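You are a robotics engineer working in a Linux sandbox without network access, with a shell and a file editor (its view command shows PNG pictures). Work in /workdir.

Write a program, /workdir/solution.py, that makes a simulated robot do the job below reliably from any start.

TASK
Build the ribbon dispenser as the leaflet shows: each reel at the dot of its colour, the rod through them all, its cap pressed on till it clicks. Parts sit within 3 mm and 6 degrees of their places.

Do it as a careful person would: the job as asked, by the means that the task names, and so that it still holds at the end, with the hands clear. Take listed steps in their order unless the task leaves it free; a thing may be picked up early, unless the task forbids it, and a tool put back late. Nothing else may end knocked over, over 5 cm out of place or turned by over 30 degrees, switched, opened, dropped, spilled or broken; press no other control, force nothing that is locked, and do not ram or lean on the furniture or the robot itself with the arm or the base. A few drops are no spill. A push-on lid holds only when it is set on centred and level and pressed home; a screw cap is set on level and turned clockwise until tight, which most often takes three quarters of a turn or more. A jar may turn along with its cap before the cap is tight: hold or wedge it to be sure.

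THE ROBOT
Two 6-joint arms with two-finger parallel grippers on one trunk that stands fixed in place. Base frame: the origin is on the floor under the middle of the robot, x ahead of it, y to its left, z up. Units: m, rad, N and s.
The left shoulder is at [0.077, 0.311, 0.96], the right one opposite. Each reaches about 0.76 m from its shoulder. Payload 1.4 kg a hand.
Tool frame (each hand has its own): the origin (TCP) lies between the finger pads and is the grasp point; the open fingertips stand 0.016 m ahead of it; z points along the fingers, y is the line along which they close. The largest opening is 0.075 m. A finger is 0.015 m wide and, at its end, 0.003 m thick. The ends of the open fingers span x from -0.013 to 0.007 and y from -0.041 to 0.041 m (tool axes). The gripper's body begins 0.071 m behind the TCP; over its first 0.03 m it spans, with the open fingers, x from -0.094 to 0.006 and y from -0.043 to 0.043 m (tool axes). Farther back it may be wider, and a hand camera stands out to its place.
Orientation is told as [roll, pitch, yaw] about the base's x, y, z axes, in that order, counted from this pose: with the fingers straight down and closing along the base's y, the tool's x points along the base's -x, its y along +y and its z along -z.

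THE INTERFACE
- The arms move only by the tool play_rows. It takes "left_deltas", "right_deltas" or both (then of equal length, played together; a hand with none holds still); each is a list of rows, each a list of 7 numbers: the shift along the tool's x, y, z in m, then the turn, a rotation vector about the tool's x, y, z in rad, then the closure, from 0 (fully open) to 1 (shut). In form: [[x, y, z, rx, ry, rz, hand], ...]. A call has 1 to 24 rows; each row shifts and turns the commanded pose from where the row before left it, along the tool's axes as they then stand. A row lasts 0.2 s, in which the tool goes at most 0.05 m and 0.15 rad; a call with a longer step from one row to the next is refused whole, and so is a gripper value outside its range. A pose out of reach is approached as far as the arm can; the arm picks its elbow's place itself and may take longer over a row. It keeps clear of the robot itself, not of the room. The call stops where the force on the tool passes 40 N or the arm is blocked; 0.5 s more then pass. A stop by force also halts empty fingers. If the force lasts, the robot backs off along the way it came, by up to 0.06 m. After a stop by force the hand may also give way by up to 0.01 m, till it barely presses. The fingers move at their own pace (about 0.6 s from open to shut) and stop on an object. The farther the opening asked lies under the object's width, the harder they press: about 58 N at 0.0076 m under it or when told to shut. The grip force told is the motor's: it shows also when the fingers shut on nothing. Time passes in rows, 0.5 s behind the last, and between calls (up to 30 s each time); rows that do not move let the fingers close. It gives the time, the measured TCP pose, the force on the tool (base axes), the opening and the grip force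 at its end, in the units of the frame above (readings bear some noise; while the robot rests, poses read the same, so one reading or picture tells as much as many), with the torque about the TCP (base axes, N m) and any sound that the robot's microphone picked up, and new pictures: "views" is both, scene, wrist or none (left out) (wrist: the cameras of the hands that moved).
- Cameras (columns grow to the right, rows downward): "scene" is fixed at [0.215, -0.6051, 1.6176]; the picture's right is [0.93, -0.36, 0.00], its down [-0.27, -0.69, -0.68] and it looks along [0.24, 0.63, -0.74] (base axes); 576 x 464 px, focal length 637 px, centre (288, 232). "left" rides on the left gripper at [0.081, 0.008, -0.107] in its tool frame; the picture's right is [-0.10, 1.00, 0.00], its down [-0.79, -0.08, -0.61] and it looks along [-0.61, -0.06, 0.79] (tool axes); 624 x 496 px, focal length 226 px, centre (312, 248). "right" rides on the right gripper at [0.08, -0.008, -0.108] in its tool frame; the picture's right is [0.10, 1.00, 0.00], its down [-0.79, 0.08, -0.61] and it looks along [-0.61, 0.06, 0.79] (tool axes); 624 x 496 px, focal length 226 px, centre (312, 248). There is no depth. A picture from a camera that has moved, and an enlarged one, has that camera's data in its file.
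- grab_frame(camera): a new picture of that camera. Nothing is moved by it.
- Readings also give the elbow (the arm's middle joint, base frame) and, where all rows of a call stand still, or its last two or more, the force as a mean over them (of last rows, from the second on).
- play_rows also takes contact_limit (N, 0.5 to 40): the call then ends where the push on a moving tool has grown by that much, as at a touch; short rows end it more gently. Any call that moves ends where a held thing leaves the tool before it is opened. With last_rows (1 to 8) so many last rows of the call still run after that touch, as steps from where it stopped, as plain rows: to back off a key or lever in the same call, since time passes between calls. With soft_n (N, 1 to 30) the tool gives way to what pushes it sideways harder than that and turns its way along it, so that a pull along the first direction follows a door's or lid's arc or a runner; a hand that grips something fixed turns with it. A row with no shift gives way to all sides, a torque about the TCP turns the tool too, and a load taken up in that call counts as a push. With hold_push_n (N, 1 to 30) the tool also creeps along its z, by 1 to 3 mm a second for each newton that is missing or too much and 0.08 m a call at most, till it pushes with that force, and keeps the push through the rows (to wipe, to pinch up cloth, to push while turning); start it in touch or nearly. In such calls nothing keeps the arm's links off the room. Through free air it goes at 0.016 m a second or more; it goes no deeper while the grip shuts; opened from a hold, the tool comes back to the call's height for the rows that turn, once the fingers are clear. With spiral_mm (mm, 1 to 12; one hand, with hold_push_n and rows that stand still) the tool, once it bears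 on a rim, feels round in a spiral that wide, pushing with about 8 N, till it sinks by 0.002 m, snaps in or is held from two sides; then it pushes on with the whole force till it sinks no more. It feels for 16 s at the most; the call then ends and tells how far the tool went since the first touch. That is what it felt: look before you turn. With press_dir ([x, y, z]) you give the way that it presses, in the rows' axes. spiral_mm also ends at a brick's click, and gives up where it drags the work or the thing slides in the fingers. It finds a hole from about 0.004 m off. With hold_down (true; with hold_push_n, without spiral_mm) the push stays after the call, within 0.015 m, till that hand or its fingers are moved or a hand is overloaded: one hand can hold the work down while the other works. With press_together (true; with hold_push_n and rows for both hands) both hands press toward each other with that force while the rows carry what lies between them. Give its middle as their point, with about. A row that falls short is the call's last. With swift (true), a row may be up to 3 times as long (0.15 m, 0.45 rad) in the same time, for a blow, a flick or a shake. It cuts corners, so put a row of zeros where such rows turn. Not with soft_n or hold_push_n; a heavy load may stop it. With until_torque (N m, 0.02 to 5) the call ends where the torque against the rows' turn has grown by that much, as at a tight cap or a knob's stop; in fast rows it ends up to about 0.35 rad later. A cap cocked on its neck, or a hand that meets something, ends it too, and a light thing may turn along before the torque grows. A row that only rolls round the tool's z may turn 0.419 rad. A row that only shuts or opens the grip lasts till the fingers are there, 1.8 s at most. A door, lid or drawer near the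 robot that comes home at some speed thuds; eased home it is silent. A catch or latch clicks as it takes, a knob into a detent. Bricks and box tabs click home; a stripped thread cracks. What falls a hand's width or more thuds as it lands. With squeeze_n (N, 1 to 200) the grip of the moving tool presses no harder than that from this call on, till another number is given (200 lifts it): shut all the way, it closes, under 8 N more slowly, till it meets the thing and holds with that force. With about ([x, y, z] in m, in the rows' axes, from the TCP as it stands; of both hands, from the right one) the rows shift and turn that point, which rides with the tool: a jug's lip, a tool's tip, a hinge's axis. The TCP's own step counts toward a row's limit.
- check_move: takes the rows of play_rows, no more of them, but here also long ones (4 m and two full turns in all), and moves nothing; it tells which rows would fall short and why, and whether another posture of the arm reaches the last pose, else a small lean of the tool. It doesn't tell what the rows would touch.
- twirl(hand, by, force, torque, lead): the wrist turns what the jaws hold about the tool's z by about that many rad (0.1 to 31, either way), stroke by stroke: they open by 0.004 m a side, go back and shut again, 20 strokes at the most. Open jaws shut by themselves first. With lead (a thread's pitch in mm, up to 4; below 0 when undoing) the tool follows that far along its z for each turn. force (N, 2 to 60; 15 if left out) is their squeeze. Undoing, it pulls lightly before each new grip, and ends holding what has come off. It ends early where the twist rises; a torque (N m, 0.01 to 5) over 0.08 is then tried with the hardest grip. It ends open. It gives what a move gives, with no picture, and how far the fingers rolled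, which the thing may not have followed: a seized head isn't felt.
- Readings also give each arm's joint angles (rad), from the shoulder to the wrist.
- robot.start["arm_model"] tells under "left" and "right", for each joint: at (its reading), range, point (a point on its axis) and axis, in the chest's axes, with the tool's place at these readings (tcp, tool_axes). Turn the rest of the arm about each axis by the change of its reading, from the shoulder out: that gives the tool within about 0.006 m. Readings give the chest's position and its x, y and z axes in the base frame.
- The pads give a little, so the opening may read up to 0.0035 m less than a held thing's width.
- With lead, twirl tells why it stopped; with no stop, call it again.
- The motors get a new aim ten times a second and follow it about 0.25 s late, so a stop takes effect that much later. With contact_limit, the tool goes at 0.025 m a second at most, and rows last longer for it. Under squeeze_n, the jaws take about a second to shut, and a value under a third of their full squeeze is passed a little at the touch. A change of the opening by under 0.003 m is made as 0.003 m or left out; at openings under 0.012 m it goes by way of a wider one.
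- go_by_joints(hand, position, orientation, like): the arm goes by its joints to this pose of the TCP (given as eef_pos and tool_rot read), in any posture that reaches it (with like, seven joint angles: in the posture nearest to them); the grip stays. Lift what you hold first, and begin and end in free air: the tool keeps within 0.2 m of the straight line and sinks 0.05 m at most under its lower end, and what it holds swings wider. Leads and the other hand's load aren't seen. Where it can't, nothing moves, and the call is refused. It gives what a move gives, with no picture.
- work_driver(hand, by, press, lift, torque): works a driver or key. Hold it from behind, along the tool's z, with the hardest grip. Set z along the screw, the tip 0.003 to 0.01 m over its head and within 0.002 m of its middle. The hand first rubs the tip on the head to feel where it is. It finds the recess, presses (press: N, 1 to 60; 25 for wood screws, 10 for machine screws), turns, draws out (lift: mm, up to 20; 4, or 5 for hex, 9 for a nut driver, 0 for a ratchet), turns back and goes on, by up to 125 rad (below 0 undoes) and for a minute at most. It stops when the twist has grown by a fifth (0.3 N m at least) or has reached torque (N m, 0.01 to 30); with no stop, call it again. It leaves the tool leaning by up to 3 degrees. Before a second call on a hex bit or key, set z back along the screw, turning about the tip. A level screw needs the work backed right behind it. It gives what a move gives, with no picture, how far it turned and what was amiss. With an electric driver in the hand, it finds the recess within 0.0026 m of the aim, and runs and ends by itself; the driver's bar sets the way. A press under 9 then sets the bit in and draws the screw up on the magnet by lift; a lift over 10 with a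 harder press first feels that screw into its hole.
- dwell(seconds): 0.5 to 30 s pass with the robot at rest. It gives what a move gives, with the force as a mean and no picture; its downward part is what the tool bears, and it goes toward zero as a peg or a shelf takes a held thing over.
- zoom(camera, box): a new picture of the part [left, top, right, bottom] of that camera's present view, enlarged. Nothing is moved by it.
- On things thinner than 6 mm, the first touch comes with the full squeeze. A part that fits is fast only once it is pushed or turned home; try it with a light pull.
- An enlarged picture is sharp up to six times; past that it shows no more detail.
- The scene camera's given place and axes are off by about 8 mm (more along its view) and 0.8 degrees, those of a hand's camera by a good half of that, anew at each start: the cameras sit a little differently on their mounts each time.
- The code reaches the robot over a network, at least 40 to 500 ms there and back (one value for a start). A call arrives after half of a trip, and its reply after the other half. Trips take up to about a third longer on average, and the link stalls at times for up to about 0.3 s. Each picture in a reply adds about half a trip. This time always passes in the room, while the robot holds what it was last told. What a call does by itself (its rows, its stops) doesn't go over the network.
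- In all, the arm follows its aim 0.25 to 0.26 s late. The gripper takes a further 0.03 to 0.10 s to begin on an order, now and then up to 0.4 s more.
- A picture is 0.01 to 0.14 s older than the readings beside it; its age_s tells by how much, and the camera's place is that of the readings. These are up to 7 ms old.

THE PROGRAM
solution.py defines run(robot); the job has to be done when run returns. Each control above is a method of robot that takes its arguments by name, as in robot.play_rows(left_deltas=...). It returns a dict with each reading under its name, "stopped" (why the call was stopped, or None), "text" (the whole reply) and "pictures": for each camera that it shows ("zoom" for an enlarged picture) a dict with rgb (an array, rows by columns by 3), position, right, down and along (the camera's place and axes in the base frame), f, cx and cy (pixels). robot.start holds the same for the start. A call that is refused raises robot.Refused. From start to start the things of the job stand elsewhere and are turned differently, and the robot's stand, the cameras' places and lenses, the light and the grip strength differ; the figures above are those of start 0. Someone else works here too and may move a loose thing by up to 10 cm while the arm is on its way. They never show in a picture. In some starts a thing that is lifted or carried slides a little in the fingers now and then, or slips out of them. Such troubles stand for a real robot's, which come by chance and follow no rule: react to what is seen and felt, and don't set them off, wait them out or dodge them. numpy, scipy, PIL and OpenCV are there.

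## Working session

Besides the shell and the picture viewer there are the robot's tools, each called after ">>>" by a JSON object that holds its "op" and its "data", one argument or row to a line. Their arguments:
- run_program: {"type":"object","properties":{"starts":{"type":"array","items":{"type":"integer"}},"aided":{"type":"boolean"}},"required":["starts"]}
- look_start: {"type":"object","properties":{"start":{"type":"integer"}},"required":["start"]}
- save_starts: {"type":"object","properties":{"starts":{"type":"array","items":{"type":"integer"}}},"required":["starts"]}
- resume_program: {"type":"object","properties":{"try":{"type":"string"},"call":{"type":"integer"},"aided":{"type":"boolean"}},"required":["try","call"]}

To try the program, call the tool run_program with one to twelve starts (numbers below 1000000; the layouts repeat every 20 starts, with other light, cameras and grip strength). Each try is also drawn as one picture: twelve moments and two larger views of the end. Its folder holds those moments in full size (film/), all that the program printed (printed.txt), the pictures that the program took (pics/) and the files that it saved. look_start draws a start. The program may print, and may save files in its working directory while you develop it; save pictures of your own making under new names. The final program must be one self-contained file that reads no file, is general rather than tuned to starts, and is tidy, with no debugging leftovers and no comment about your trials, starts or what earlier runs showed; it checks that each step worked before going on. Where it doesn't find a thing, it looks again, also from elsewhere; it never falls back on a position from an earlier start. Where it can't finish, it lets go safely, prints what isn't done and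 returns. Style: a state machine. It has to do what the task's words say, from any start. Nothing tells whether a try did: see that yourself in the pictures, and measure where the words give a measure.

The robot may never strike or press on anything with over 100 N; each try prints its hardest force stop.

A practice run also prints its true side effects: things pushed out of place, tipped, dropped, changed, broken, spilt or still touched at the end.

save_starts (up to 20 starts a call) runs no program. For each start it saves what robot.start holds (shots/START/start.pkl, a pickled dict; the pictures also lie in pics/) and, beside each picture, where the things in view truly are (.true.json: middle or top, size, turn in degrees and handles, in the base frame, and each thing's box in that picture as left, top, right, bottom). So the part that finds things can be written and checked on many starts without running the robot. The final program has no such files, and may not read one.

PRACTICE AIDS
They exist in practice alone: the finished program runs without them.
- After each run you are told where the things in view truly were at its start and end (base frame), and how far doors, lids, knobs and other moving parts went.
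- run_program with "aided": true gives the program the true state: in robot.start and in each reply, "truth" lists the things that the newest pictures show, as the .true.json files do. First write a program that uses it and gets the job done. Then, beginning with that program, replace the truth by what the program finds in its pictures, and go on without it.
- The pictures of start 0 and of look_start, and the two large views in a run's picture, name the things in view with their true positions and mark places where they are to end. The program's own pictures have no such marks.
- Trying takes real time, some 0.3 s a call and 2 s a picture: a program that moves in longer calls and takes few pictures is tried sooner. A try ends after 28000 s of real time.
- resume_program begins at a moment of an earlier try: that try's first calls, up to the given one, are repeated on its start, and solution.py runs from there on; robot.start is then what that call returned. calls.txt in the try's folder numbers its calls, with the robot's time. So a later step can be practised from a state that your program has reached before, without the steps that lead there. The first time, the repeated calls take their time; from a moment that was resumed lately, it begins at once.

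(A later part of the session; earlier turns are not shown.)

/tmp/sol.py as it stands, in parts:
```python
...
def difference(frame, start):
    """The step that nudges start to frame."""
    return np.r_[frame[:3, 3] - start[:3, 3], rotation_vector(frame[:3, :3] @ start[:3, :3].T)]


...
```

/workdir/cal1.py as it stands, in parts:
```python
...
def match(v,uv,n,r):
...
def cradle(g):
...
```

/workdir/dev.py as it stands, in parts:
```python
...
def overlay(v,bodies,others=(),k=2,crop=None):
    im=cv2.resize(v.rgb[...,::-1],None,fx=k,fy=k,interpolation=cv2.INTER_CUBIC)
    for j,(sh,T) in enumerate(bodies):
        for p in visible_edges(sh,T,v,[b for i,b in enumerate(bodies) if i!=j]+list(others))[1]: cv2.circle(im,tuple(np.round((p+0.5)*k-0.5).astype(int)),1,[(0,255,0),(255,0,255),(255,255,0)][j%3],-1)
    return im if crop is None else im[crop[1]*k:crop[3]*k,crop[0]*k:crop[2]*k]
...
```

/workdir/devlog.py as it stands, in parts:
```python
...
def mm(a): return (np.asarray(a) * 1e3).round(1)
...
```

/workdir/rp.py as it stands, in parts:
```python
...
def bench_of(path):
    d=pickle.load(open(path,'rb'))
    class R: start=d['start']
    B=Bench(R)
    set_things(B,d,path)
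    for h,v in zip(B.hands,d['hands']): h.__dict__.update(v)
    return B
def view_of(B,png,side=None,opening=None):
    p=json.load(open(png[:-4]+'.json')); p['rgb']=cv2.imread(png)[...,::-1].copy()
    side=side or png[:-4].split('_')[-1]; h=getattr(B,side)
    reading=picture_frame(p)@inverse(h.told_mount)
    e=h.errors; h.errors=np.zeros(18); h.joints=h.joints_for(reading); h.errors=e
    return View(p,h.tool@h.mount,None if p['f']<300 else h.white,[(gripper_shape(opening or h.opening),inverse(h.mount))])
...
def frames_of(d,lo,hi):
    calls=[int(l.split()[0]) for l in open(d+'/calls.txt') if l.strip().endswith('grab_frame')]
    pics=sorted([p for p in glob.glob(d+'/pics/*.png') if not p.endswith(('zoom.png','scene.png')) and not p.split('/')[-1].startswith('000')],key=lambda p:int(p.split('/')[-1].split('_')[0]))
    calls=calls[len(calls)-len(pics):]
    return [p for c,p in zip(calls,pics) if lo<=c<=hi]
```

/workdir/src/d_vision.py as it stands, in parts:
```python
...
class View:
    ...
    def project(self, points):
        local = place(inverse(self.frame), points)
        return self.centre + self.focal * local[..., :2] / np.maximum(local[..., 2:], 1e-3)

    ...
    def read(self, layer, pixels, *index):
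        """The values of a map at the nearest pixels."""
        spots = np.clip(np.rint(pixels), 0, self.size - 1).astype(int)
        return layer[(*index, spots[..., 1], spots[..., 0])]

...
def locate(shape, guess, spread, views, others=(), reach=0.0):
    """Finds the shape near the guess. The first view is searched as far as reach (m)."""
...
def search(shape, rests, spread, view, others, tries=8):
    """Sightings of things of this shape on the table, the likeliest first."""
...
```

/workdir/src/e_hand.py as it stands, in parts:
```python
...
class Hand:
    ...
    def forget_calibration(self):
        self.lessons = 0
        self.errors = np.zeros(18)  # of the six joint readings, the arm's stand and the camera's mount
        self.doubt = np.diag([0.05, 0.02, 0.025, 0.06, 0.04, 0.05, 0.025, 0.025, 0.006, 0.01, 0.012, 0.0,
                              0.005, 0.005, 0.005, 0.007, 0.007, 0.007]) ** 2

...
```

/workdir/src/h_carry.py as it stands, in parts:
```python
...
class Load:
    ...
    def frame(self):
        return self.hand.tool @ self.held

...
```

>>> {"op": "run_program", "data": {
  "starts": [84,85,86,87,88,89,91,100],
  "aided": true
}}

```text
start 84: the program ran to its end; ended at 329 s after 187 calls; force stops 0; side effects: none; picture: runs/062_start84/film.png
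truly, at the start (base frame, m): dispenser cradle middle [0.391, 0.021, 0.755], turned 77.0 degrees; end board middle [0.44, 0.24, 0.773], turned -90.0 degrees; end board middle [0.44, -0.14, 0.773], turned -90.0 degrees; divider middle [0.255, -0.14, 0.767], turned -90.0 degrees; divider middle [0.255, -0.195, 0.767], turned -90.0 degrees; divider middle [0.255, -0.25, 0.767], turned -90.0 degrees; divider middle [0.35, -0.17, 0.767], turned -90.0 degrees; divider middle [0.35, -0.225, 0.767], turned -90.0 degrees; red satin reel middle [0.35, 0.302, 0.765], turned 180.0 degrees; orange satin reel middle [0.255, 0.24, 0.765], turned 180.0 degrees; yellow satin reel middle [0.35, 0.364, 0.765], turned 180.0 degrees; green satin reel middle [0.255, 0.364, 0.765], turned 180.0 degrees; blue satin reel middle [0.35, 0.24, 0.765], turned 180.0 degrees; purple satin reel middle [0.255, 0.302, 0.765], turned 180.0 degrees; reel rod middle [0.255, 0.055, 0.756], turned -90.0 degrees; rod cap middle [0.44, -0.23, 0.749], turned 90.0 degrees
truly, at the end (base frame, m): dispenser cradle middle [0.369, 0.027, 0.755], turned -92.0 degrees; end board middle [0.421, 0.279, 0.751], turned 90.0 degrees; end board middle [0.44, -0.14, 0.773], turned -90.0 degrees; divider middle [0.255, -0.14, 0.767], turned -90.0 degrees; divider middle [0.255, -0.195, 0.767], turned -90.0 degrees; divider middle [0.255, -0.25, 0.767], turned -90.0 degrees; divider middle [0.35, -0.17, 0.767], turned -90.0 degrees; divider middle [0.35, -0.225, 0.767], turned -90.0 degrees; red satin reel middle [0.35, 0.302, 0.765], turned 180.0 degrees; yellow satin reel middle [0.35, 0.364, 0.765], turned 180.0 degrees; blue satin reel middle [0.35, 0.24, 0.765], turned 0.0 degrees; reel rod middle [0.255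, 0.055, 0.756], turned -90.0 degrees; rod cap middle [0.44, -0.23, 0.749], turned 90.0 degrees
DROP end board 136 [-0. -1. 91.]
fit_board 138 the end board has slipped out of the fingers
rearrange 150 the end board cannot be picked up where it lies
rearrange 159 the end board cannot be picked up where it lies
rearrange 168 the end board cannot be picked up where it lies
rearrange 177 the end board cannot be picked up where it lies
rearrange 186 the end board cannot be picked up where it lies
Not done: rod, red reel, orange reel, yellow reel, green reel, blue reel, purple reel, end board, end board, divider, divider, divider, divider, divider, cap not fitted.
end 187 429

start 85: the program ran to its end; ended at 2289 s after 830 calls; force stops 0; side effects: ribbon dispenser wall2 on the floor; picture: runs/062_start85/film.png
truly, at the start (base frame, m): dispenser cradle middle [0.515, 0.045, 0.755], turned -145.0 degrees; end board middle [0.54, 0.24, 0.773], turned -90.0 degrees; end board middle [0.54, -0.14, 0.773], turned -90.0 degrees; divider middle [0.355, -0.14, 0.767], turned -90.0 degrees; divider middle [0.355, -0.195, 0.767], turned -90.0 degrees; divider middle [0.355, -0.25, 0.767], turned -90.0 degrees; divider middle [0.45, -0.17, 0.767], turned -90.0 degrees; divider middle [0.45, -0.225, 0.767], turned -90.0 degrees; red satin reel middle [0.45, 0.302, 0.765], turned 180.0 degrees; orange satin reel middle [0.355, 0.24, 0.765], turned 180.0 degrees; yellow satin reel middle [0.45, 0.364, 0.765], turned 180.0 degrees; green satin reel middle [0.355, 0.364, 0.765], turned 180.0 degrees; blue satin reel middle [0.45, 0.24, 0.765], turned 180.0 degrees; purple satin reel middle [0.355, 0.302, 0.765], turned 180.0 degrees; reel rod middle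 [0.355, 0.055, 0.756], turned -90.0 degrees; rod cap middle [0.54, -0.23, 0.749], turned 90.0 degrees
truly, at the end (base frame, m): dispenser cradle middle [0.44, 0.015, 0.755], turned -92.0 degrees; end board middle [0.443, 0.119, 0.787], turned -92.0 degrees; end board middle [0.437, -0.089, 0.787], turned -91.0 degrees; divider middle [0.439, -0.054, 0.781], turned -91.0 degrees; divider middle [0.439, -0.02, 0.781], turned -91.0 degrees; divider middle [0.584, -0.248, 0.029], turned -87.0 degrees; divider middle [0.45, -0.17, 0.767], turned -90.0 degrees; divider middle [0.45, -0.225, 0.767], turned -90.0 degrees; red satin reel middle [0.45, 0.302, 0.765], turned 180.0 degrees; orange satin reel middle [0.355, 0.24, 0.765], turned 180.0 degrees; yellow satin reel middle [0.45, 0.364, 0.765], turned 180.0 degrees; green satin reel middle [0.355, 0.364, 0.765], turned 180.0 degrees; blue satin reel middle [0.45, 0.24, 0.765], turned 180.0 degrees; purple satin reel middle [0.355, 0.302, 0.765], turned 180.0 degrees; reel rod middle [0.355, 0.055, 0.756], turned -90.0 degrees; rod cap middle [0.54, -0.23, 0.749], turned 90.0 degrees
DROP end board 193 [-15.  -6.  59.]
fit_board 194 the right hand was stopped on its way
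recover 195 the end board has slipped out of the fingers
DROP divider 312 [ 0.  0. 92.]
fit_divider 314 the divider has slipped out of the fingers
find_parts 369 not to be seen: divider
find_parts 420 not to be seen: divider
find_parts 471 not to be seen: divider
find_parts 522 not to be seen: divider
find_parts 573 not to be seen: divider
find_parts 624 not to be seen: divider
find_parts 675 not to be seen: divider
find_parts 726 not to be seen: divider
find_parts 777 not to be seen: divider
find_parts 829 not to be seen: divider
Not done: rod, red reel, orange reel, yellow reel, green reel, blue reel, purple reel, divider, divider, divider, cap not fitted.
end 830 3321

start 86: the program ran to its end; ended at 1192 s after 751 calls; force stops 0; side effects: none; picture: runs/062_start86/film.png
truly, at the start (base frame, m): dispenser cradle middle [0.473, -0.021, 0.755], turned 14.0 degrees; end board middle [0.49, 0.24, 0.773], turned -90.0 degrees; end board middle [0.49, -0.14, 0.773], turned -90.0 degrees; divider middle [0.305, -0.14, 0.767], turned -90.0 degrees; divider middle [0.305, -0.195, 0.767], turned -90.0 degrees; divider middle [0.305, -0.25, 0.767], turned -90.0 degrees; divider middle [0.4, -0.17, 0.767], turned -90.0 degrees; divider middle [0.4, -0.225, 0.767], turned -90.0 degrees; red satin reel middle [0.4, 0.302, 0.765], turned -180.0 degrees; orange satin reel middle [0.305, 0.24, 0.765], turned -180.0 degrees; yellow satin reel middle [0.4, 0.364, 0.765], turned -180.0 degrees; green satin reel middle [0.305, 0.364, 0.765], turned -180.0 degrees; blue satin reel middle [0.4, 0.24, 0.765], turned -180.0 degrees; purple satin reel middle [0.305, 0.302, 0.765], turned -180.0 degrees; reel rod middle [0.305, 0.055, 0.756], turned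 -90.0 degrees; rod cap middle [0.49, -0.23, 0.749], turned 90.0 degrees
truly, at the end (base frame, m): dispenser cradle middle [0.393, 0.013, 0.755], turned -91.0 degrees; end board middle [0.395, 0.117, 0.787], turned -91.0 degrees; end board middle [0.392, -0.091, 0.787], turned -91.0 degrees; divider middle [0.392, -0.056, 0.781], turned -91.0 degrees; divider middle [0.393, -0.021, 0.781], turned -91.0 degrees; divider middle [0.393, 0.013, 0.781], turned -91.0 degrees; divider middle [0.394, 0.048, 0.781], turned -91.0 degrees; divider middle [0.394, 0.082, 0.781], turned -91.0 degrees; red satin reel middle [0.394, 0.097, 0.783], turned 179.0 degrees; orange satin reel middle [0.394, 0.065, 0.782], turned -146.0 degrees; yellow satin reel middle [0.393, 0.029, 0.782], turned 138.0 degrees; green satin reel middle [0.393, -0.003, 0.783], turned 179.0 degrees; blue satin reel middle [0.392, -0.038, 0.782], turned -1.0 degrees; purple satin reel middle [0.392, -0.071, 0.783], turned -1.0 degrees; reel rod middle [0.394, 0.017, 0.782], turned 179.0 degrees; rod cap middle [0.392, -0.109, 0.782], turned 179.0 degrees
DROP end board 149 [-32. -42. 103.]
fit_board 149 the left hand was stopped on its way
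recover 150 the end board has slipped out of the fingers
DROP divider 278 [  2.  -0. 113.]
fit_divider 280 the divider has slipped out of the fingers
DROP divider 343 [  1.   1. 113.]
fit_divider 345 the divider has slipped out of the fingers
DROP green reel 474 [ -1.  -0. 107.]
fit_reel 478 the green reel has slipped out of the fingers
DROP rod 613 [ 8. 30. 98.]
fit_rod 613 the left hand was stopped on its way
recover 614 the rod has slipped out of the fingers
The dispenser is built.
end 751 1509

start 87: the program ran to its end; ended at 754 s after 431 calls; force stops 0; side effects: none; picture: runs/062_start87/film.png
truly, at the start (base frame, m): dispenser cradle middle [0.513, -0.006, 0.755], turned -21.0 degrees; end board middle [0.54, 0.19, 0.773], turned -90.0 degrees; end board middle [0.54, -0.19, 0.773], turned -90.0 degrees; divider middle [0.355, -0.19, 0.767], turned -90.0 degrees; divider middle [0.355, -0.245, 0.767], turned -90.0 degrees; divider middle [0.355, -0.3, 0.767], turned -90.0 degrees; divider middle [0.45, -0.22, 0.767], turned -90.0 degrees; divider middle [0.45, -0.275, 0.767], turned -90.0 degrees; red satin reel middle [0.45, 0.252, 0.765], turned 180.0 degrees; orange satin reel middle [0.355, 0.19, 0.765], turned 180.0 degrees; yellow satin reel middle [0.45, 0.314, 0.765], turned 180.0 degrees; green satin reel middle [0.355, 0.314, 0.765], turned 180.0 degrees; blue satin reel middle [0.45, 0.19, 0.765], turned 180.0 degrees; purple satin reel middle [0.355, 0.252, 0.765], turned 180.0 degrees; reel rod middle [0.355, 0.005, 0.756], turned -90.0 degrees; rod cap middle [0.54, -0.28, 0.749], turned 90.0 degrees
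truly, at the end (base frame, m): dispenser cradle middle [0.439, -0.009, 0.755], turned -92.0 degrees; end board middle [0.443, 0.095, 0.787], turned -93.0 degrees; end board middle [0.435, -0.114, 0.787], turned -92.0 degrees; divider middle [0.437, -0.078, 0.781], turned -92.0 degrees; divider middle [0.438, -0.043, 0.781], turned -92.0 degrees; divider middle [0.44, -0.009, 0.781], turned -92.0 degrees; divider middle [0.602, -0.173, 0.743], turned 109.0 degrees; divider middle [0.45, -0.275, 0.767], turned -90.0 degrees; red satin reel middle [0.45, 0.252, 0.765], turned 180.0 degrees; orange satin reel middle [0.355, 0.19, 0.765], turned 180.0 degrees; yellow satin reel middle [0.45, 0.314, 0.765], turned 180.0 degrees; green satin reel middle [0.355, 0.314, 0.765], turned 180.0 degrees; blue satin reel middle [0.45, 0.19, 0.765], turned 180.0 degrees; purple satin reel middle [0.355, 0.252, 0.765], turned 180.0 degrees; reel rod middle [0.355, 0.005, 0.756], turned -90.0 degrees; rod cap middle [0.54, -0.28, 0.749], turned 90.0 degrees
DROP end board 130 [-10.   2.  75.]
fit_board 131 the left hand was stopped on its way
recover 132 the end board has slipped out of the fingers
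DROP divider 282 [ 3. -0. 76.]
fit_divider 282 the right hand was stopped on its way
recover 283 the divider has slipped out of the fingers
DROP divider 340 [-11. 134. 111.]
fit_divider 340 the right hand was stopped on its way
recover 341 the divider has slipped out of the fingers
rearrange 374 the divider cannot be picked up where it lies
rearrange 389 the divider cannot be picked up where it lies
rearrange 403 the divider cannot be picked up where it lies
rearrange 416 the divider cannot be picked up where it lies
Not done: rod, red reel, orange reel, yellow reel, green reel, blue reel, purple reel, divider, divider, cap not fitted.
end 431 950

start 88: the program ran to its end; ended at 1190 s after 784 calls; force stops 0; side effects: none; picture: runs/062_start88/film.png
truly, at the start (base frame, m): dispenser cradle middle [0.416, 0.002, 0.755], turned 87.0 degrees; end board middle [0.44, 0.19, 0.773], turned -90.0 degrees; end board middle [0.44, -0.19, 0.773], turned -90.0 degrees; divider middle [0.255, -0.19, 0.767], turned -90.0 degrees; divider middle [0.255, -0.245, 0.767], turned -90.0 degrees; divider middle [0.255, -0.3, 0.767], turned -90.0 degrees; divider middle [0.35, -0.22, 0.767], turned -90.0 degrees; divider middle [0.35, -0.275, 0.767], turned -90.0 degrees; red satin reel middle [0.35, 0.252, 0.765], turned 180.0 degrees; orange satin reel middle [0.255, 0.19, 0.765], turned 180.0 degrees; yellow satin reel middle [0.35, 0.314, 0.765], turned 180.0 degrees; green satin reel middle [0.255, 0.314, 0.765], turned 180.0 degrees; blue satin reel middle [0.35, 0.19, 0.765], turned 180.0 degrees; purple satin reel middle [0.255, 0.252, 0.765], turned 180.0 degrees; reel rod middle [0.255, 0.005, 0.756], turned -90.0 degrees; rod cap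 middle [0.44, -0.28, 0.749], turned 90.0 degrees
truly, at the end (base frame, m): dispenser cradle middle [0.349, -0.016, 0.755], turned -89.0 degrees; end board middle [0.347, 0.088, 0.787], turned -89.0 degrees; end board middle [0.351, -0.12, 0.787], turned -89.0 degrees; divider middle [0.35, -0.085, 0.781], turned -89.0 degrees; divider middle [0.35, -0.05, 0.781], turned -89.0 degrees; divider middle [0.349, -0.016, 0.781], turned -89.0 degrees; divider middle [0.348, 0.018, 0.781], turned -89.0 degrees; divider middle [0.348, 0.052, 0.781], turned -89.0 degrees; red satin reel middle [0.347, 0.069, 0.782], turned -146.0 degrees; orange satin reel middle [0.348, 0.035, 0.782], turned -142.0 degrees; yellow satin reel middle [0.348, 0.003, 0.782], turned -120.0 degrees; green satin reel middle [0.349, -0.035, 0.783], turned -179.0 degrees; blue satin reel middle [0.35, -0.07, 0.782], turned 26.0 degrees; purple satin reel middle [0.35, -0.103, 0.782], turned -116.0 degrees; reel rod middle [0.35, -0.012, 0.782], turned 1.0 degrees; rod cap middle [0.352, -0.137, 0.782], turned -179.0 degrees
place_cradle 75 the cradle is not where it was
DROP end board 194 [-2. -1. 90.]
fit_board 196 the end board has slipped out of the fingers
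DROP divider 297 [ 0. -0. 72.]
fit_divider 297 the right hand was stopped on its way
recover 298 the divider has slipped out of the fingers
DROP divider 372 [ -3. 136. 113.]
fit_divider 372 the right hand was stopped on its way
recover 373 the divider has slipped out of the fingers
DROP yellow reel 551 [-2. -2. 90.]
fit_reel 553 the yellow reel has slipped out of the fingers
DROP cap 677 [-3.  1. 82.]
fit_cap 679 the cap has slipped out of the fingers
The dispenser is built.
end 784 1691

start 89: the program ran to its end; ended at 587 s after 332 calls; force stops 0; side effects: none; picture: runs/062_start89/film.png
truly, at the start (base frame, m): dispenser cradle middle [0.463, 0.055, 0.755], turned 106.0 degrees; end board middle [0.44, 0.24, 0.773], turned -90.0 degrees; end board middle [0.44, -0.14, 0.773], turned -90.0 degrees; divider middle [0.255, -0.14, 0.767], turned -90.0 degrees; divider middle [0.255, -0.195, 0.767], turned -90.0 degrees; divider middle [0.255, -0.25, 0.767], turned -90.0 degrees; divider middle [0.35, -0.17, 0.767], turned -90.0 degrees; divider middle [0.35, -0.225, 0.767], turned -90.0 degrees; red satin reel middle [0.35, 0.302, 0.765], turned 180.0 degrees; orange satin reel middle [0.255, 0.24, 0.765], turned 180.0 degrees; yellow satin reel middle [0.35, 0.364, 0.765], turned 180.0 degrees; green satin reel middle [0.255, 0.364, 0.765], turned 180.0 degrees; blue satin reel middle [0.35, 0.24, 0.765], turned 180.0 degrees; purple satin reel middle [0.255, 0.302, 0.765], turned 180.0 degrees; reel rod middle [0.255, 0.055, 0.756], turned -90.0 degrees; rod cap middle [0.44, -0.23, 0.749], turned 90.0 degrees
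truly, at the end (base frame, m): dispenser cradle middle [0.362, 0.022, 0.755], turned -91.0 degrees; end board middle [0.363, 0.126, 0.787], turned -91.0 degrees; end board middle [0.361, -0.082, 0.787], turned -91.0 degrees; divider middle [0.255, -0.164, 0.755], turned -92.0 degrees; divider middle [0.256, -0.193, 0.767], turned -90.0 degrees; divider middle [0.255, -0.248, 0.767], turned -90.0 degrees; divider middle [0.35, -0.17, 0.767], turned -90.0 degrees; divider middle [0.35, -0.225, 0.767], turned -90.0 degrees; red satin reel middle [0.35, 0.302, 0.765], turned 180.0 degrees; orange satin reel middle [0.255, 0.24, 0.765], turned 180.0 degrees; yellow satin reel middle [0.35, 0.364, 0.765], turned 180.0 degrees; blue satin reel middle [0.35, 0.24, 0.765], turned 180.0 degrees; purple satin reel middle [0.255, 0.302, 0.765], turned 180.0 degrees; reel rod middle [0.255, 0.055, 0.756], turned -90.0 degrees; rod cap middle [0.44, -0.23, 0.749], turned 90.0 degrees
DROP end board 176 [  0.  -0. 109.]
fit_board 178 the end board has slipped out of the fingers
DROP divider 253 [ -1.  -1. 110.]
fit_divider 255 the divider has slipped out of the fingers
rearrange 276 the divider is not between the fingers
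rearrange 294 the divider is not between the fingers
rearrange 312 the divider is not between the fingers
rearrange 322 the divider cannot be picked up where it lies
rearrange 331 the divider cannot be picked up where it lies
Not done: rod, red reel, orange reel, yellow reel, green reel, blue reel, purple reel, divider, divider, divider, divider, divider, cap not fitted.
end 332 755

start 91: the program ran to its end; ended at 1655 s after 687 calls; force stops 0; side effects: ribbon dispenser wall2 on the floor; picture: runs/062_start91/film.png
truly, at the start (base frame, m): dispenser cradle middle [0.49, 0.012, 0.755], turned 92.0 degrees; end board middle [0.49, 0.24, 0.773], turned -90.0 degrees; end board middle [0.49, -0.14, 0.773], turned -90.0 degrees; divider middle [0.305, -0.14, 0.767], turned -90.0 degrees; divider middle [0.305, -0.195, 0.767], turned -90.0 degrees; divider middle [0.305, -0.25, 0.767], turned -90.0 degrees; divider middle [0.4, -0.17, 0.767], turned -90.0 degrees; divider middle [0.4, -0.225, 0.767], turned -90.0 degrees; red satin reel middle [0.4, 0.302, 0.765], turned 180.0 degrees; orange satin reel middle [0.305, 0.24, 0.765], turned 180.0 degrees; yellow satin reel middle [0.4, 0.364, 0.765], turned 180.0 degrees; green satin reel middle [0.305, 0.364, 0.765], turned 180.0 degrees; blue satin reel middle [0.4, 0.24, 0.765], turned 180.0 degrees; purple satin reel middle [0.305, 0.302, 0.765], turned 180.0 degrees; reel rod middle [0.305, 0.055, 0.756], turned -90.0 degrees; rod cap middle [0.49, -0.23, 0.749], turned 90.0 degrees
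truly, at the end (base frame, m): dispenser cradle middle [0.384, 0.012, 0.755], turned -91.0 degrees; end board middle [0.386, 0.116, 0.787], turned -91.0 degrees; end board middle [0.383, -0.092, 0.787], turned -91.0 degrees; divider middle [0.383, -0.057, 0.781], turned -90.0 degrees; divider middle [0.383, -0.023, 0.781], turned -91.0 degrees; divider middle [0.398, -0.172, 0.767], turned -90.0 degrees; divider middle [0.398, -0.225, 0.767], turned -90.0 degrees; red satin reel middle [0.4, 0.302, 0.765], turned 180.0 degrees; orange satin reel middle [0.305, 0.24, 0.765], turned 180.0 degrees; yellow satin reel middle [0.4, 0.364, 0.765], turned 180.0 degrees; green satin reel middle [0.305, 0.364, 0.765], turned 180.0 degrees; blue satin reel middle [0.4, 0.24, 0.765], turned 180.0 degrees; purple satin reel middle [0.305, 0.302, 0.765], turned 180.0 degrees; reel rod middle [0.305, 0.055, 0.756], turned -90.0 degrees; rod cap middle [0.49, -0.23, 0.749], turned 90.0 degrees
DROP end board 193 [-7. -3. 92.]
fit_board 196 the end board has slipped out of the fingers
DROP divider 327 [  3.  26. 109.]
fit_divider 327 the right hand was stopped on its way
recover 328 the divider has slipped out of the fingers
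rearrange 340 the divider cannot be picked up where it lies
find_parts 389 not to be seen: divider
find_parts 438 not to be seen: divider
find_parts 487 not to be seen: divider
find_parts 537 not to be seen: divider
find_parts 586 not to be seen: divider
find_parts 636 not to be seen: divider
find_parts 686 not to be seen: divider
Not done: rod, red reel, orange reel, yellow reel, green reel, blue reel, purple reel, divider, divider, divider, cap not fitted.
end 687 2507

start 100: the program ran to its end; ended at 1394 s after 806 calls; force stops 0; side effects: none; picture: runs/062_start100/film.png
truly, at the start (base frame, m): dispenser cradle middle [0.587, 0.017, 0.755], turned 78.0 degrees; end board middle [0.64, 0.24, 0.773], turned -90.0 degrees; end board middle [0.64, -0.14, 0.773], turned -90.0 degrees; divider middle [0.455, -0.14, 0.767], turned -90.0 degrees; divider middle [0.455, -0.195, 0.767], turned -90.0 degrees; divider middle [0.455, -0.25, 0.767], turned -90.0 degrees; divider middle [0.55, -0.17, 0.767], turned -90.0 degrees; divider middle [0.55, -0.225, 0.767], turned -90.0 degrees; red satin reel middle [0.55, 0.302, 0.765], turned 180.0 degrees; orange satin reel middle [0.455, 0.24, 0.765], turned 180.0 degrees; yellow satin reel middle [0.55, 0.364, 0.765], turned 180.0 degrees; green satin reel middle [0.455, 0.364, 0.765], turned 180.0 degrees; blue satin reel middle [0.55, 0.24, 0.765], turned 180.0 degrees; purple satin reel middle [0.455, 0.302, 0.765], turned 180.0 degrees; reel rod middle [0.455, 0.055, 0.756], turned -90.0 degrees; rod cap middle [0.64, -0.23, 0.749], turned 90.0 degrees
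truly, at the end (base frame, m): dispenser cradle middle [0.535, 0.018, 0.755], turned -88.0 degrees; end board middle [0.532, 0.122, 0.787], turned -89.0 degrees; end board middle [0.538, -0.086, 0.787], turned -88.0 degrees; divider middle [0.536, -0.05, 0.781], turned -88.0 degrees; divider middle [0.501, -0.143, 0.75], turned -180.0 degrees; divider middle [0.455, -0.25, 0.767], turned -90.0 degrees; divider middle [0.55, -0.17, 0.767], turned -90.0 degrees; divider middle [0.55, -0.225, 0.767], turned -90.0 degrees; red satin reel middle [0.55, 0.302, 0.765], turned 180.0 degrees; orange satin reel middle [0.455, 0.24, 0.765], turned 180.0 degrees; yellow satin reel middle [0.55, 0.364, 0.765], turned 180.0 degrees; green satin reel middle [0.455, 0.364, 0.765], turned 180.0 degrees; blue satin reel middle [0.55, 0.24, 0.765], turned 180.0 degrees; purple satin reel middle [0.455, 0.302, 0.765], turned 180.0 degrees; reel rod middle [0.455, 0.055, 0.756], turned -90.0 degrees; rod cap middle [0.64, -0.23, 0.749], turned 90.0 degrees
calibrate 60 the views of the left hand do not agree
calibrate 121 the views of the left hand do not agree
calibrate 183 the views of the left hand do not agree
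calibrate 245 the views of the left hand do not agree
calibrate 305 the views of the left hand do not agree
place_cradle 432 the cradle is not where it was
DROP end board 610 [-13.  -2.  56.]
fit_board 611 the right hand was stopped on its way
recover 612 the end board has slipped out of the fingers
DROP divider 680 [-1. -1. 72.]
fit_divider 680 the right hand was stopped on its way
recover 681 the divider has slipped out of the fingers
DROP divider 741 [ 37.  74. 107.]
fit_divider 741 the right hand was stopped on its way
recover 742 the divider has slipped out of the fingers
rearrange 757 the divider cannot be picked up where it lies
rearrange 769 the divider cannot be picked up where it lies
rearrange 781 the divider cannot be picked up where it lies
rearrange 793 the divider cannot be picked up where it lies
Not done: rod, red reel, orange reel, yellow reel, green reel, blue reel, purple reel, divider, divider, divider, divider, cap not fitted.
end 806 1497
```

```bash
cd /workdir
head -44 runs/062_start100/notes.txt | cut -c1-200
```

```text
[0] PLAN {2: 2, 3: 2, 4: 8, 8: 5, 14: 8}
[0] ===== calibrate 0
[8] fingers 0.99 [ 0.8 -3.8 -3.  -6.2  6.  -9.2]
[9] right 0.88 [  1.    1.3   1.7  -2.2  -2.7 -10.5] 3
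[14] right 0.9 [  0.8   2.6   4.1   5.2 -11.    0.1] 4
[19] right 0.9 [-1.1  2.1 -1.1  3.  11.1  3. ] 5
[22] right 0.89 [-0.4  2.   0.9  2.2 -3.3  1.8] 6
[25] right 0.9 [-0.4  1.2 -1.3  3.1  6.9  3. ] 7
[28] right 0.87 [0.  1.4 0.9 0.7 0.2 1.4] 8
[31] right 0.87 [ 1.1 -1.5  0.9  0.3 -2.8 -4.7] 9
[31] 9 [-29.2   1.5  -3.   11.  -65.8 -11.6  10.  -10.1   0.4  -3.9   0.8   0.   -1.7   3.   -2.8  -5.6  -4.8  -0.6] [ 5.9 12.8 18.4 13.6  5.3  7.1  2.4  3.   3.9  6.4  7.3  0.   0.3  0.8  0.3  3.   2
[42] fingers 0.99 [-4.4  2.6  7.   5.7 -9.5 11.9]
[43] left 0.56 [   4.3   -0.4    3.5  -38.  -124.3   -2.2] 2
[46] left 0.9 [-10.    2.7  24.   -2.3   6.5  -6.9] 2
[49] left 0.9 [-15.6   0.6  23.6 -11.6  31.   -5.5] 2
[51] left 0.49 [  2.    1.9  11.2 -19.6 -67.2  -2.5] 2
[54] left 0.9 [-13.5  -1.   25.6 -14.1  24.9  -4.2] 3
[57] left 0.89 [ -7.3  -4.8   6.6 -11.3 -13.4   2.9] 4
[60] left 0.87 [ 2.   2.8  4.2  3.8 -6.6  7.4] 5
[60] 5 [ 30.3   4.6 -14.7 106.9   6.5 -77.5  38.3   0.4  -2.7   1.5   5.2   0.   -3.9  -0.6   4.1   5.2   4.7  -1.7] [ 7.  13.1 20.2 16.3  6.4  9.1  2.6  3.5  4.6  7.5  7.8  0.   0.3  0.8  0.3  3.3  3
[60] SETBACK the views of the left hand do not agree
[60] ===== recover 110
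[60] STATE recover_60
[61] ===== calibrate 114
[61] STATE calibrate_61
[67] fingers 0.98 [ 1.  -3.8 -3.  -5.7  5.4 -8.5]
[68] right 0.87 [ 1.5 -0.1  2.  -1.4 -4.1 -7.4] 3
[73] right 0.88 [  1.2   2.5   5.7   7.6 -16.9   3. ] 4
[78] right 0.9 [-1.5  2.  -0.9  0.3 11.7  3.3] 5
[81] right 0.89 [-0.5  2.5  0.8  2.  -3.4  2.1] 6
[84] right 0.9 [-0.1  1.  -0.9  2.8  4.6  3.8] 7
[89] right 0.86 [ 1.  -0.4  0.8  0.2  0.2 -1.9] 8
[92] right 0.89 [ 1.1 -1.6  0.8  0.5 -3.5 -4.6] 9
[92] 9 [-38.1   1.8  -6.7  13.6 -65.  -12.8   5.4  -5.   -0.1  -3.5   1.8   0.   -1.7   3.   -2.8  -5.7  -5.   -0.6] [ 6.4 12.4 19.  15.3  5.4  7.3  2.6  3.2  4.2  6.5  7.4  0.   0.3  0.8  0.3  3.   2
[103] fingers 0.99 [-4.4  2.7  7.   5.8 -9.2 12.1]
[104] left 0.56 [   4.5    0.7    3.1  -40.4 -120.1   -2.4] 2
[107] left 0.89 [-9.6  4.5 24.2 -0.3  9.3 -4.5] 2
[110] left 0.91 [-14.3   2.   23.8 -11.9  29.6  -4.2] 2
[112] left 0.46 [  2.7   3.9  12.1 -13.3 -59.    1.7] 2
[115] left 0.7 [-11.4   0.1  23.1  -2.8   6.4   7.1] 3
[118] left 0.89 [ -7.5  -2.2   8.3 -15.7   2.5  -5.1] 4
[121] left 0.86 [ 1.8  3.   3.1 -0.2 -0.8  4. ] 5
[121] 5 [ 44.   12.4 -19.4 108.4   1.  -71.3  41.9   8.7  -0.8   3.6   0.3   0.   -3.9  -0.6   4.1   5.4   4.8  -1.5] [ 7.4 13.5 20.3 16.5  6.6  9.5  2.7  3.8  4.6  7.8  8.   0.   0.3  0.8  0.3  3.3  
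[121] SETBACK the views of the left hand do not agree
```

```bash
cd /workdir && grep "grab_frame" runs/062_start100/calls.txt | head -18 | awk '{printf "%s ", $1}'; cat > t6.py <<'EOF'
from rp import *
d='runs/062_start100'
B=bench_of(d+'/state_calibrate_61.pkl'); h=B.left; truth=B.cradle.frame; h.forget_calibration()
ims=[]
for p in frames_of(d,33,52)[:4]:
    v=view_of(B,p,opening=0.075)
    s=next(search(B.cradle.shape,B.cradle.lies[0],[0.02]*3+[0.06,0.06,0.2],v,[]),None)
    if s is None: print(p,'none'); continue
    print(p,round(s.score,2),s.count,mm(difference(s.frame,truth)),mm(np.sqrt(np.diag(np.linalg.inv(s.weight)))))
    s2=locate(B.cradle.shape,s.frame,[0.03]*3+[0.15,0.15,0.2],[v],[],0.02)
    print('   again',round(s2.score,2),s2.count,mm(difference(s2.frame,truth)))
    c=v.project(s.frame[:3,3]).astype(int)
    ims.append(overlay(v,[(B.cradle.shape,s.frame)],k=3,crop=(max(0,c[0]-110),max(0,c[1]-90),max(0,c[0]-110)+220,max(0,c[1]-90)+180)))
cv2.imwrite('v/a.png',np.hstack(ims[:2]))
EOF
python3 t6.py
```

```text
5 9 14 19 22 25 28 31 35 37 39 43 46 49 51 54 57 60 runs/062_start100/pics/045_left.png none
runs/062_start100/pics/047_left.png none
runs/062_start100/pics/050_left.png 0.76 542 [  16.9   -7.1    9.4  -70.6 -118.7  121.3] [ 1.3  0.4  1.  11.1  8.4 12.1]
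   again 0.77 541 [  17.    -7.1    9.4  -73.3 -121.5  119.1]
runs/062_start100/pics/055_left.png none
```

View /workdir/v/a.png

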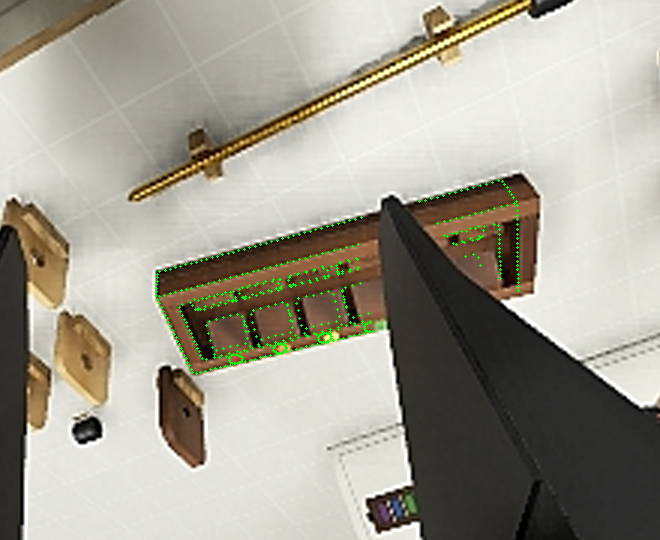

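```bash
cd /workdir && cat > t7.py <<'EOF'
import re,glob,numpy as np
S=[];E=[]
for f in sorted(glob.glob('runs/0[3-6]*/notes.txt')):
    L=open(f).read().split('\n')
    if not any('===== calibrate' in l for l in L[:3]): continue
    on=False; sc=[]; les=[]
    for l in L:
        if '=====' in l: on='calibrate' in l
        m=re.match(r'\[\d+\] (left|right) ([\d.]+) \[(.*?)\] (\w+)',l)
        if on and m: sc.append(float(m.group(2)))
        m=re.match(r'\[\d+\] (\d+) \[(.*?)\]',l)
        if on and m: les.append(int(m.group(1))); E.append(np.array(m.group(2).split(),float)[:12])
    if sc: S+=sc
    if sc and (min(sc)<0.8 or min(les or [0])<8): print(f.split('/')[1],sorted(sc)[:5],les)
S=np.array(S); print(len(S),np.percentile(S,[1,2,5,10,50,90]))
E=np.array(E); print(E.mean(0).round(),'\n',E.std(0).round(),'\n',np.abs(E).max(0).round())
EOF
python3 t7.py
```

```text
031_start0 [0.79, 0.8, 0.84, 0.85, 0.85] [9, 9]
031_start1 [0.78, 0.79, 0.81, 0.83, 0.85] [8, 9]
031_start12 [0.77, 0.79, 0.8, 0.81, 0.82] [9, 9]
031_start14 [0.79, 0.82, 0.82, 0.83, 0.83] [9, 9]
031_start4 [0.78, 0.82, 0.82, 0.82, 0.84] [9, 9]
031_start9 [0.78, 0.78, 0.8, 0.8, 0.82] [9, 9]
033_start22 [0.76, 0.78, 0.83, 0.84, 0.85] [9, 9]
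033_start25 [0.72, 0.79, 0.8, 0.81, 0.81] [9, 9]
033_start27 [0.79, 0.79, 0.82, 0.82, 0.84] [9, 9]
033_start31 [0.79, 0.82, 0.83, 0.83, 0.84] [9, 9]
041_start27 [0.79, 0.79, 0.82, 0.82, 0.83] [9, 9]
041_start46 [0.33, 0.61, 0.84, 0.85, 0.85] [9, 6]
062_start100 [0.46, 0.47, 0.48, 0.48, 0.49] [9, 5, 9, 5, 9, 5, 9, 5, 9, 5, 9, 8]
062_start85 [0.79, 0.8, 0.82, 0.83, 0.83] [9, 9]
684 [0.55   0.6796 0.8    0.82   0.87   0.9   ]
[-0.  2. -3. 16. -6. -7.  4. -0. -1. -0. -4.  0.] 
 [28.  3.  6. 47. 31. 41. 19. 17.  2.  4.  4.  0.] 
 [ 50.  21.  27. 113.  70. 110.  53.  40.   6.   8.  12.   0.]
```

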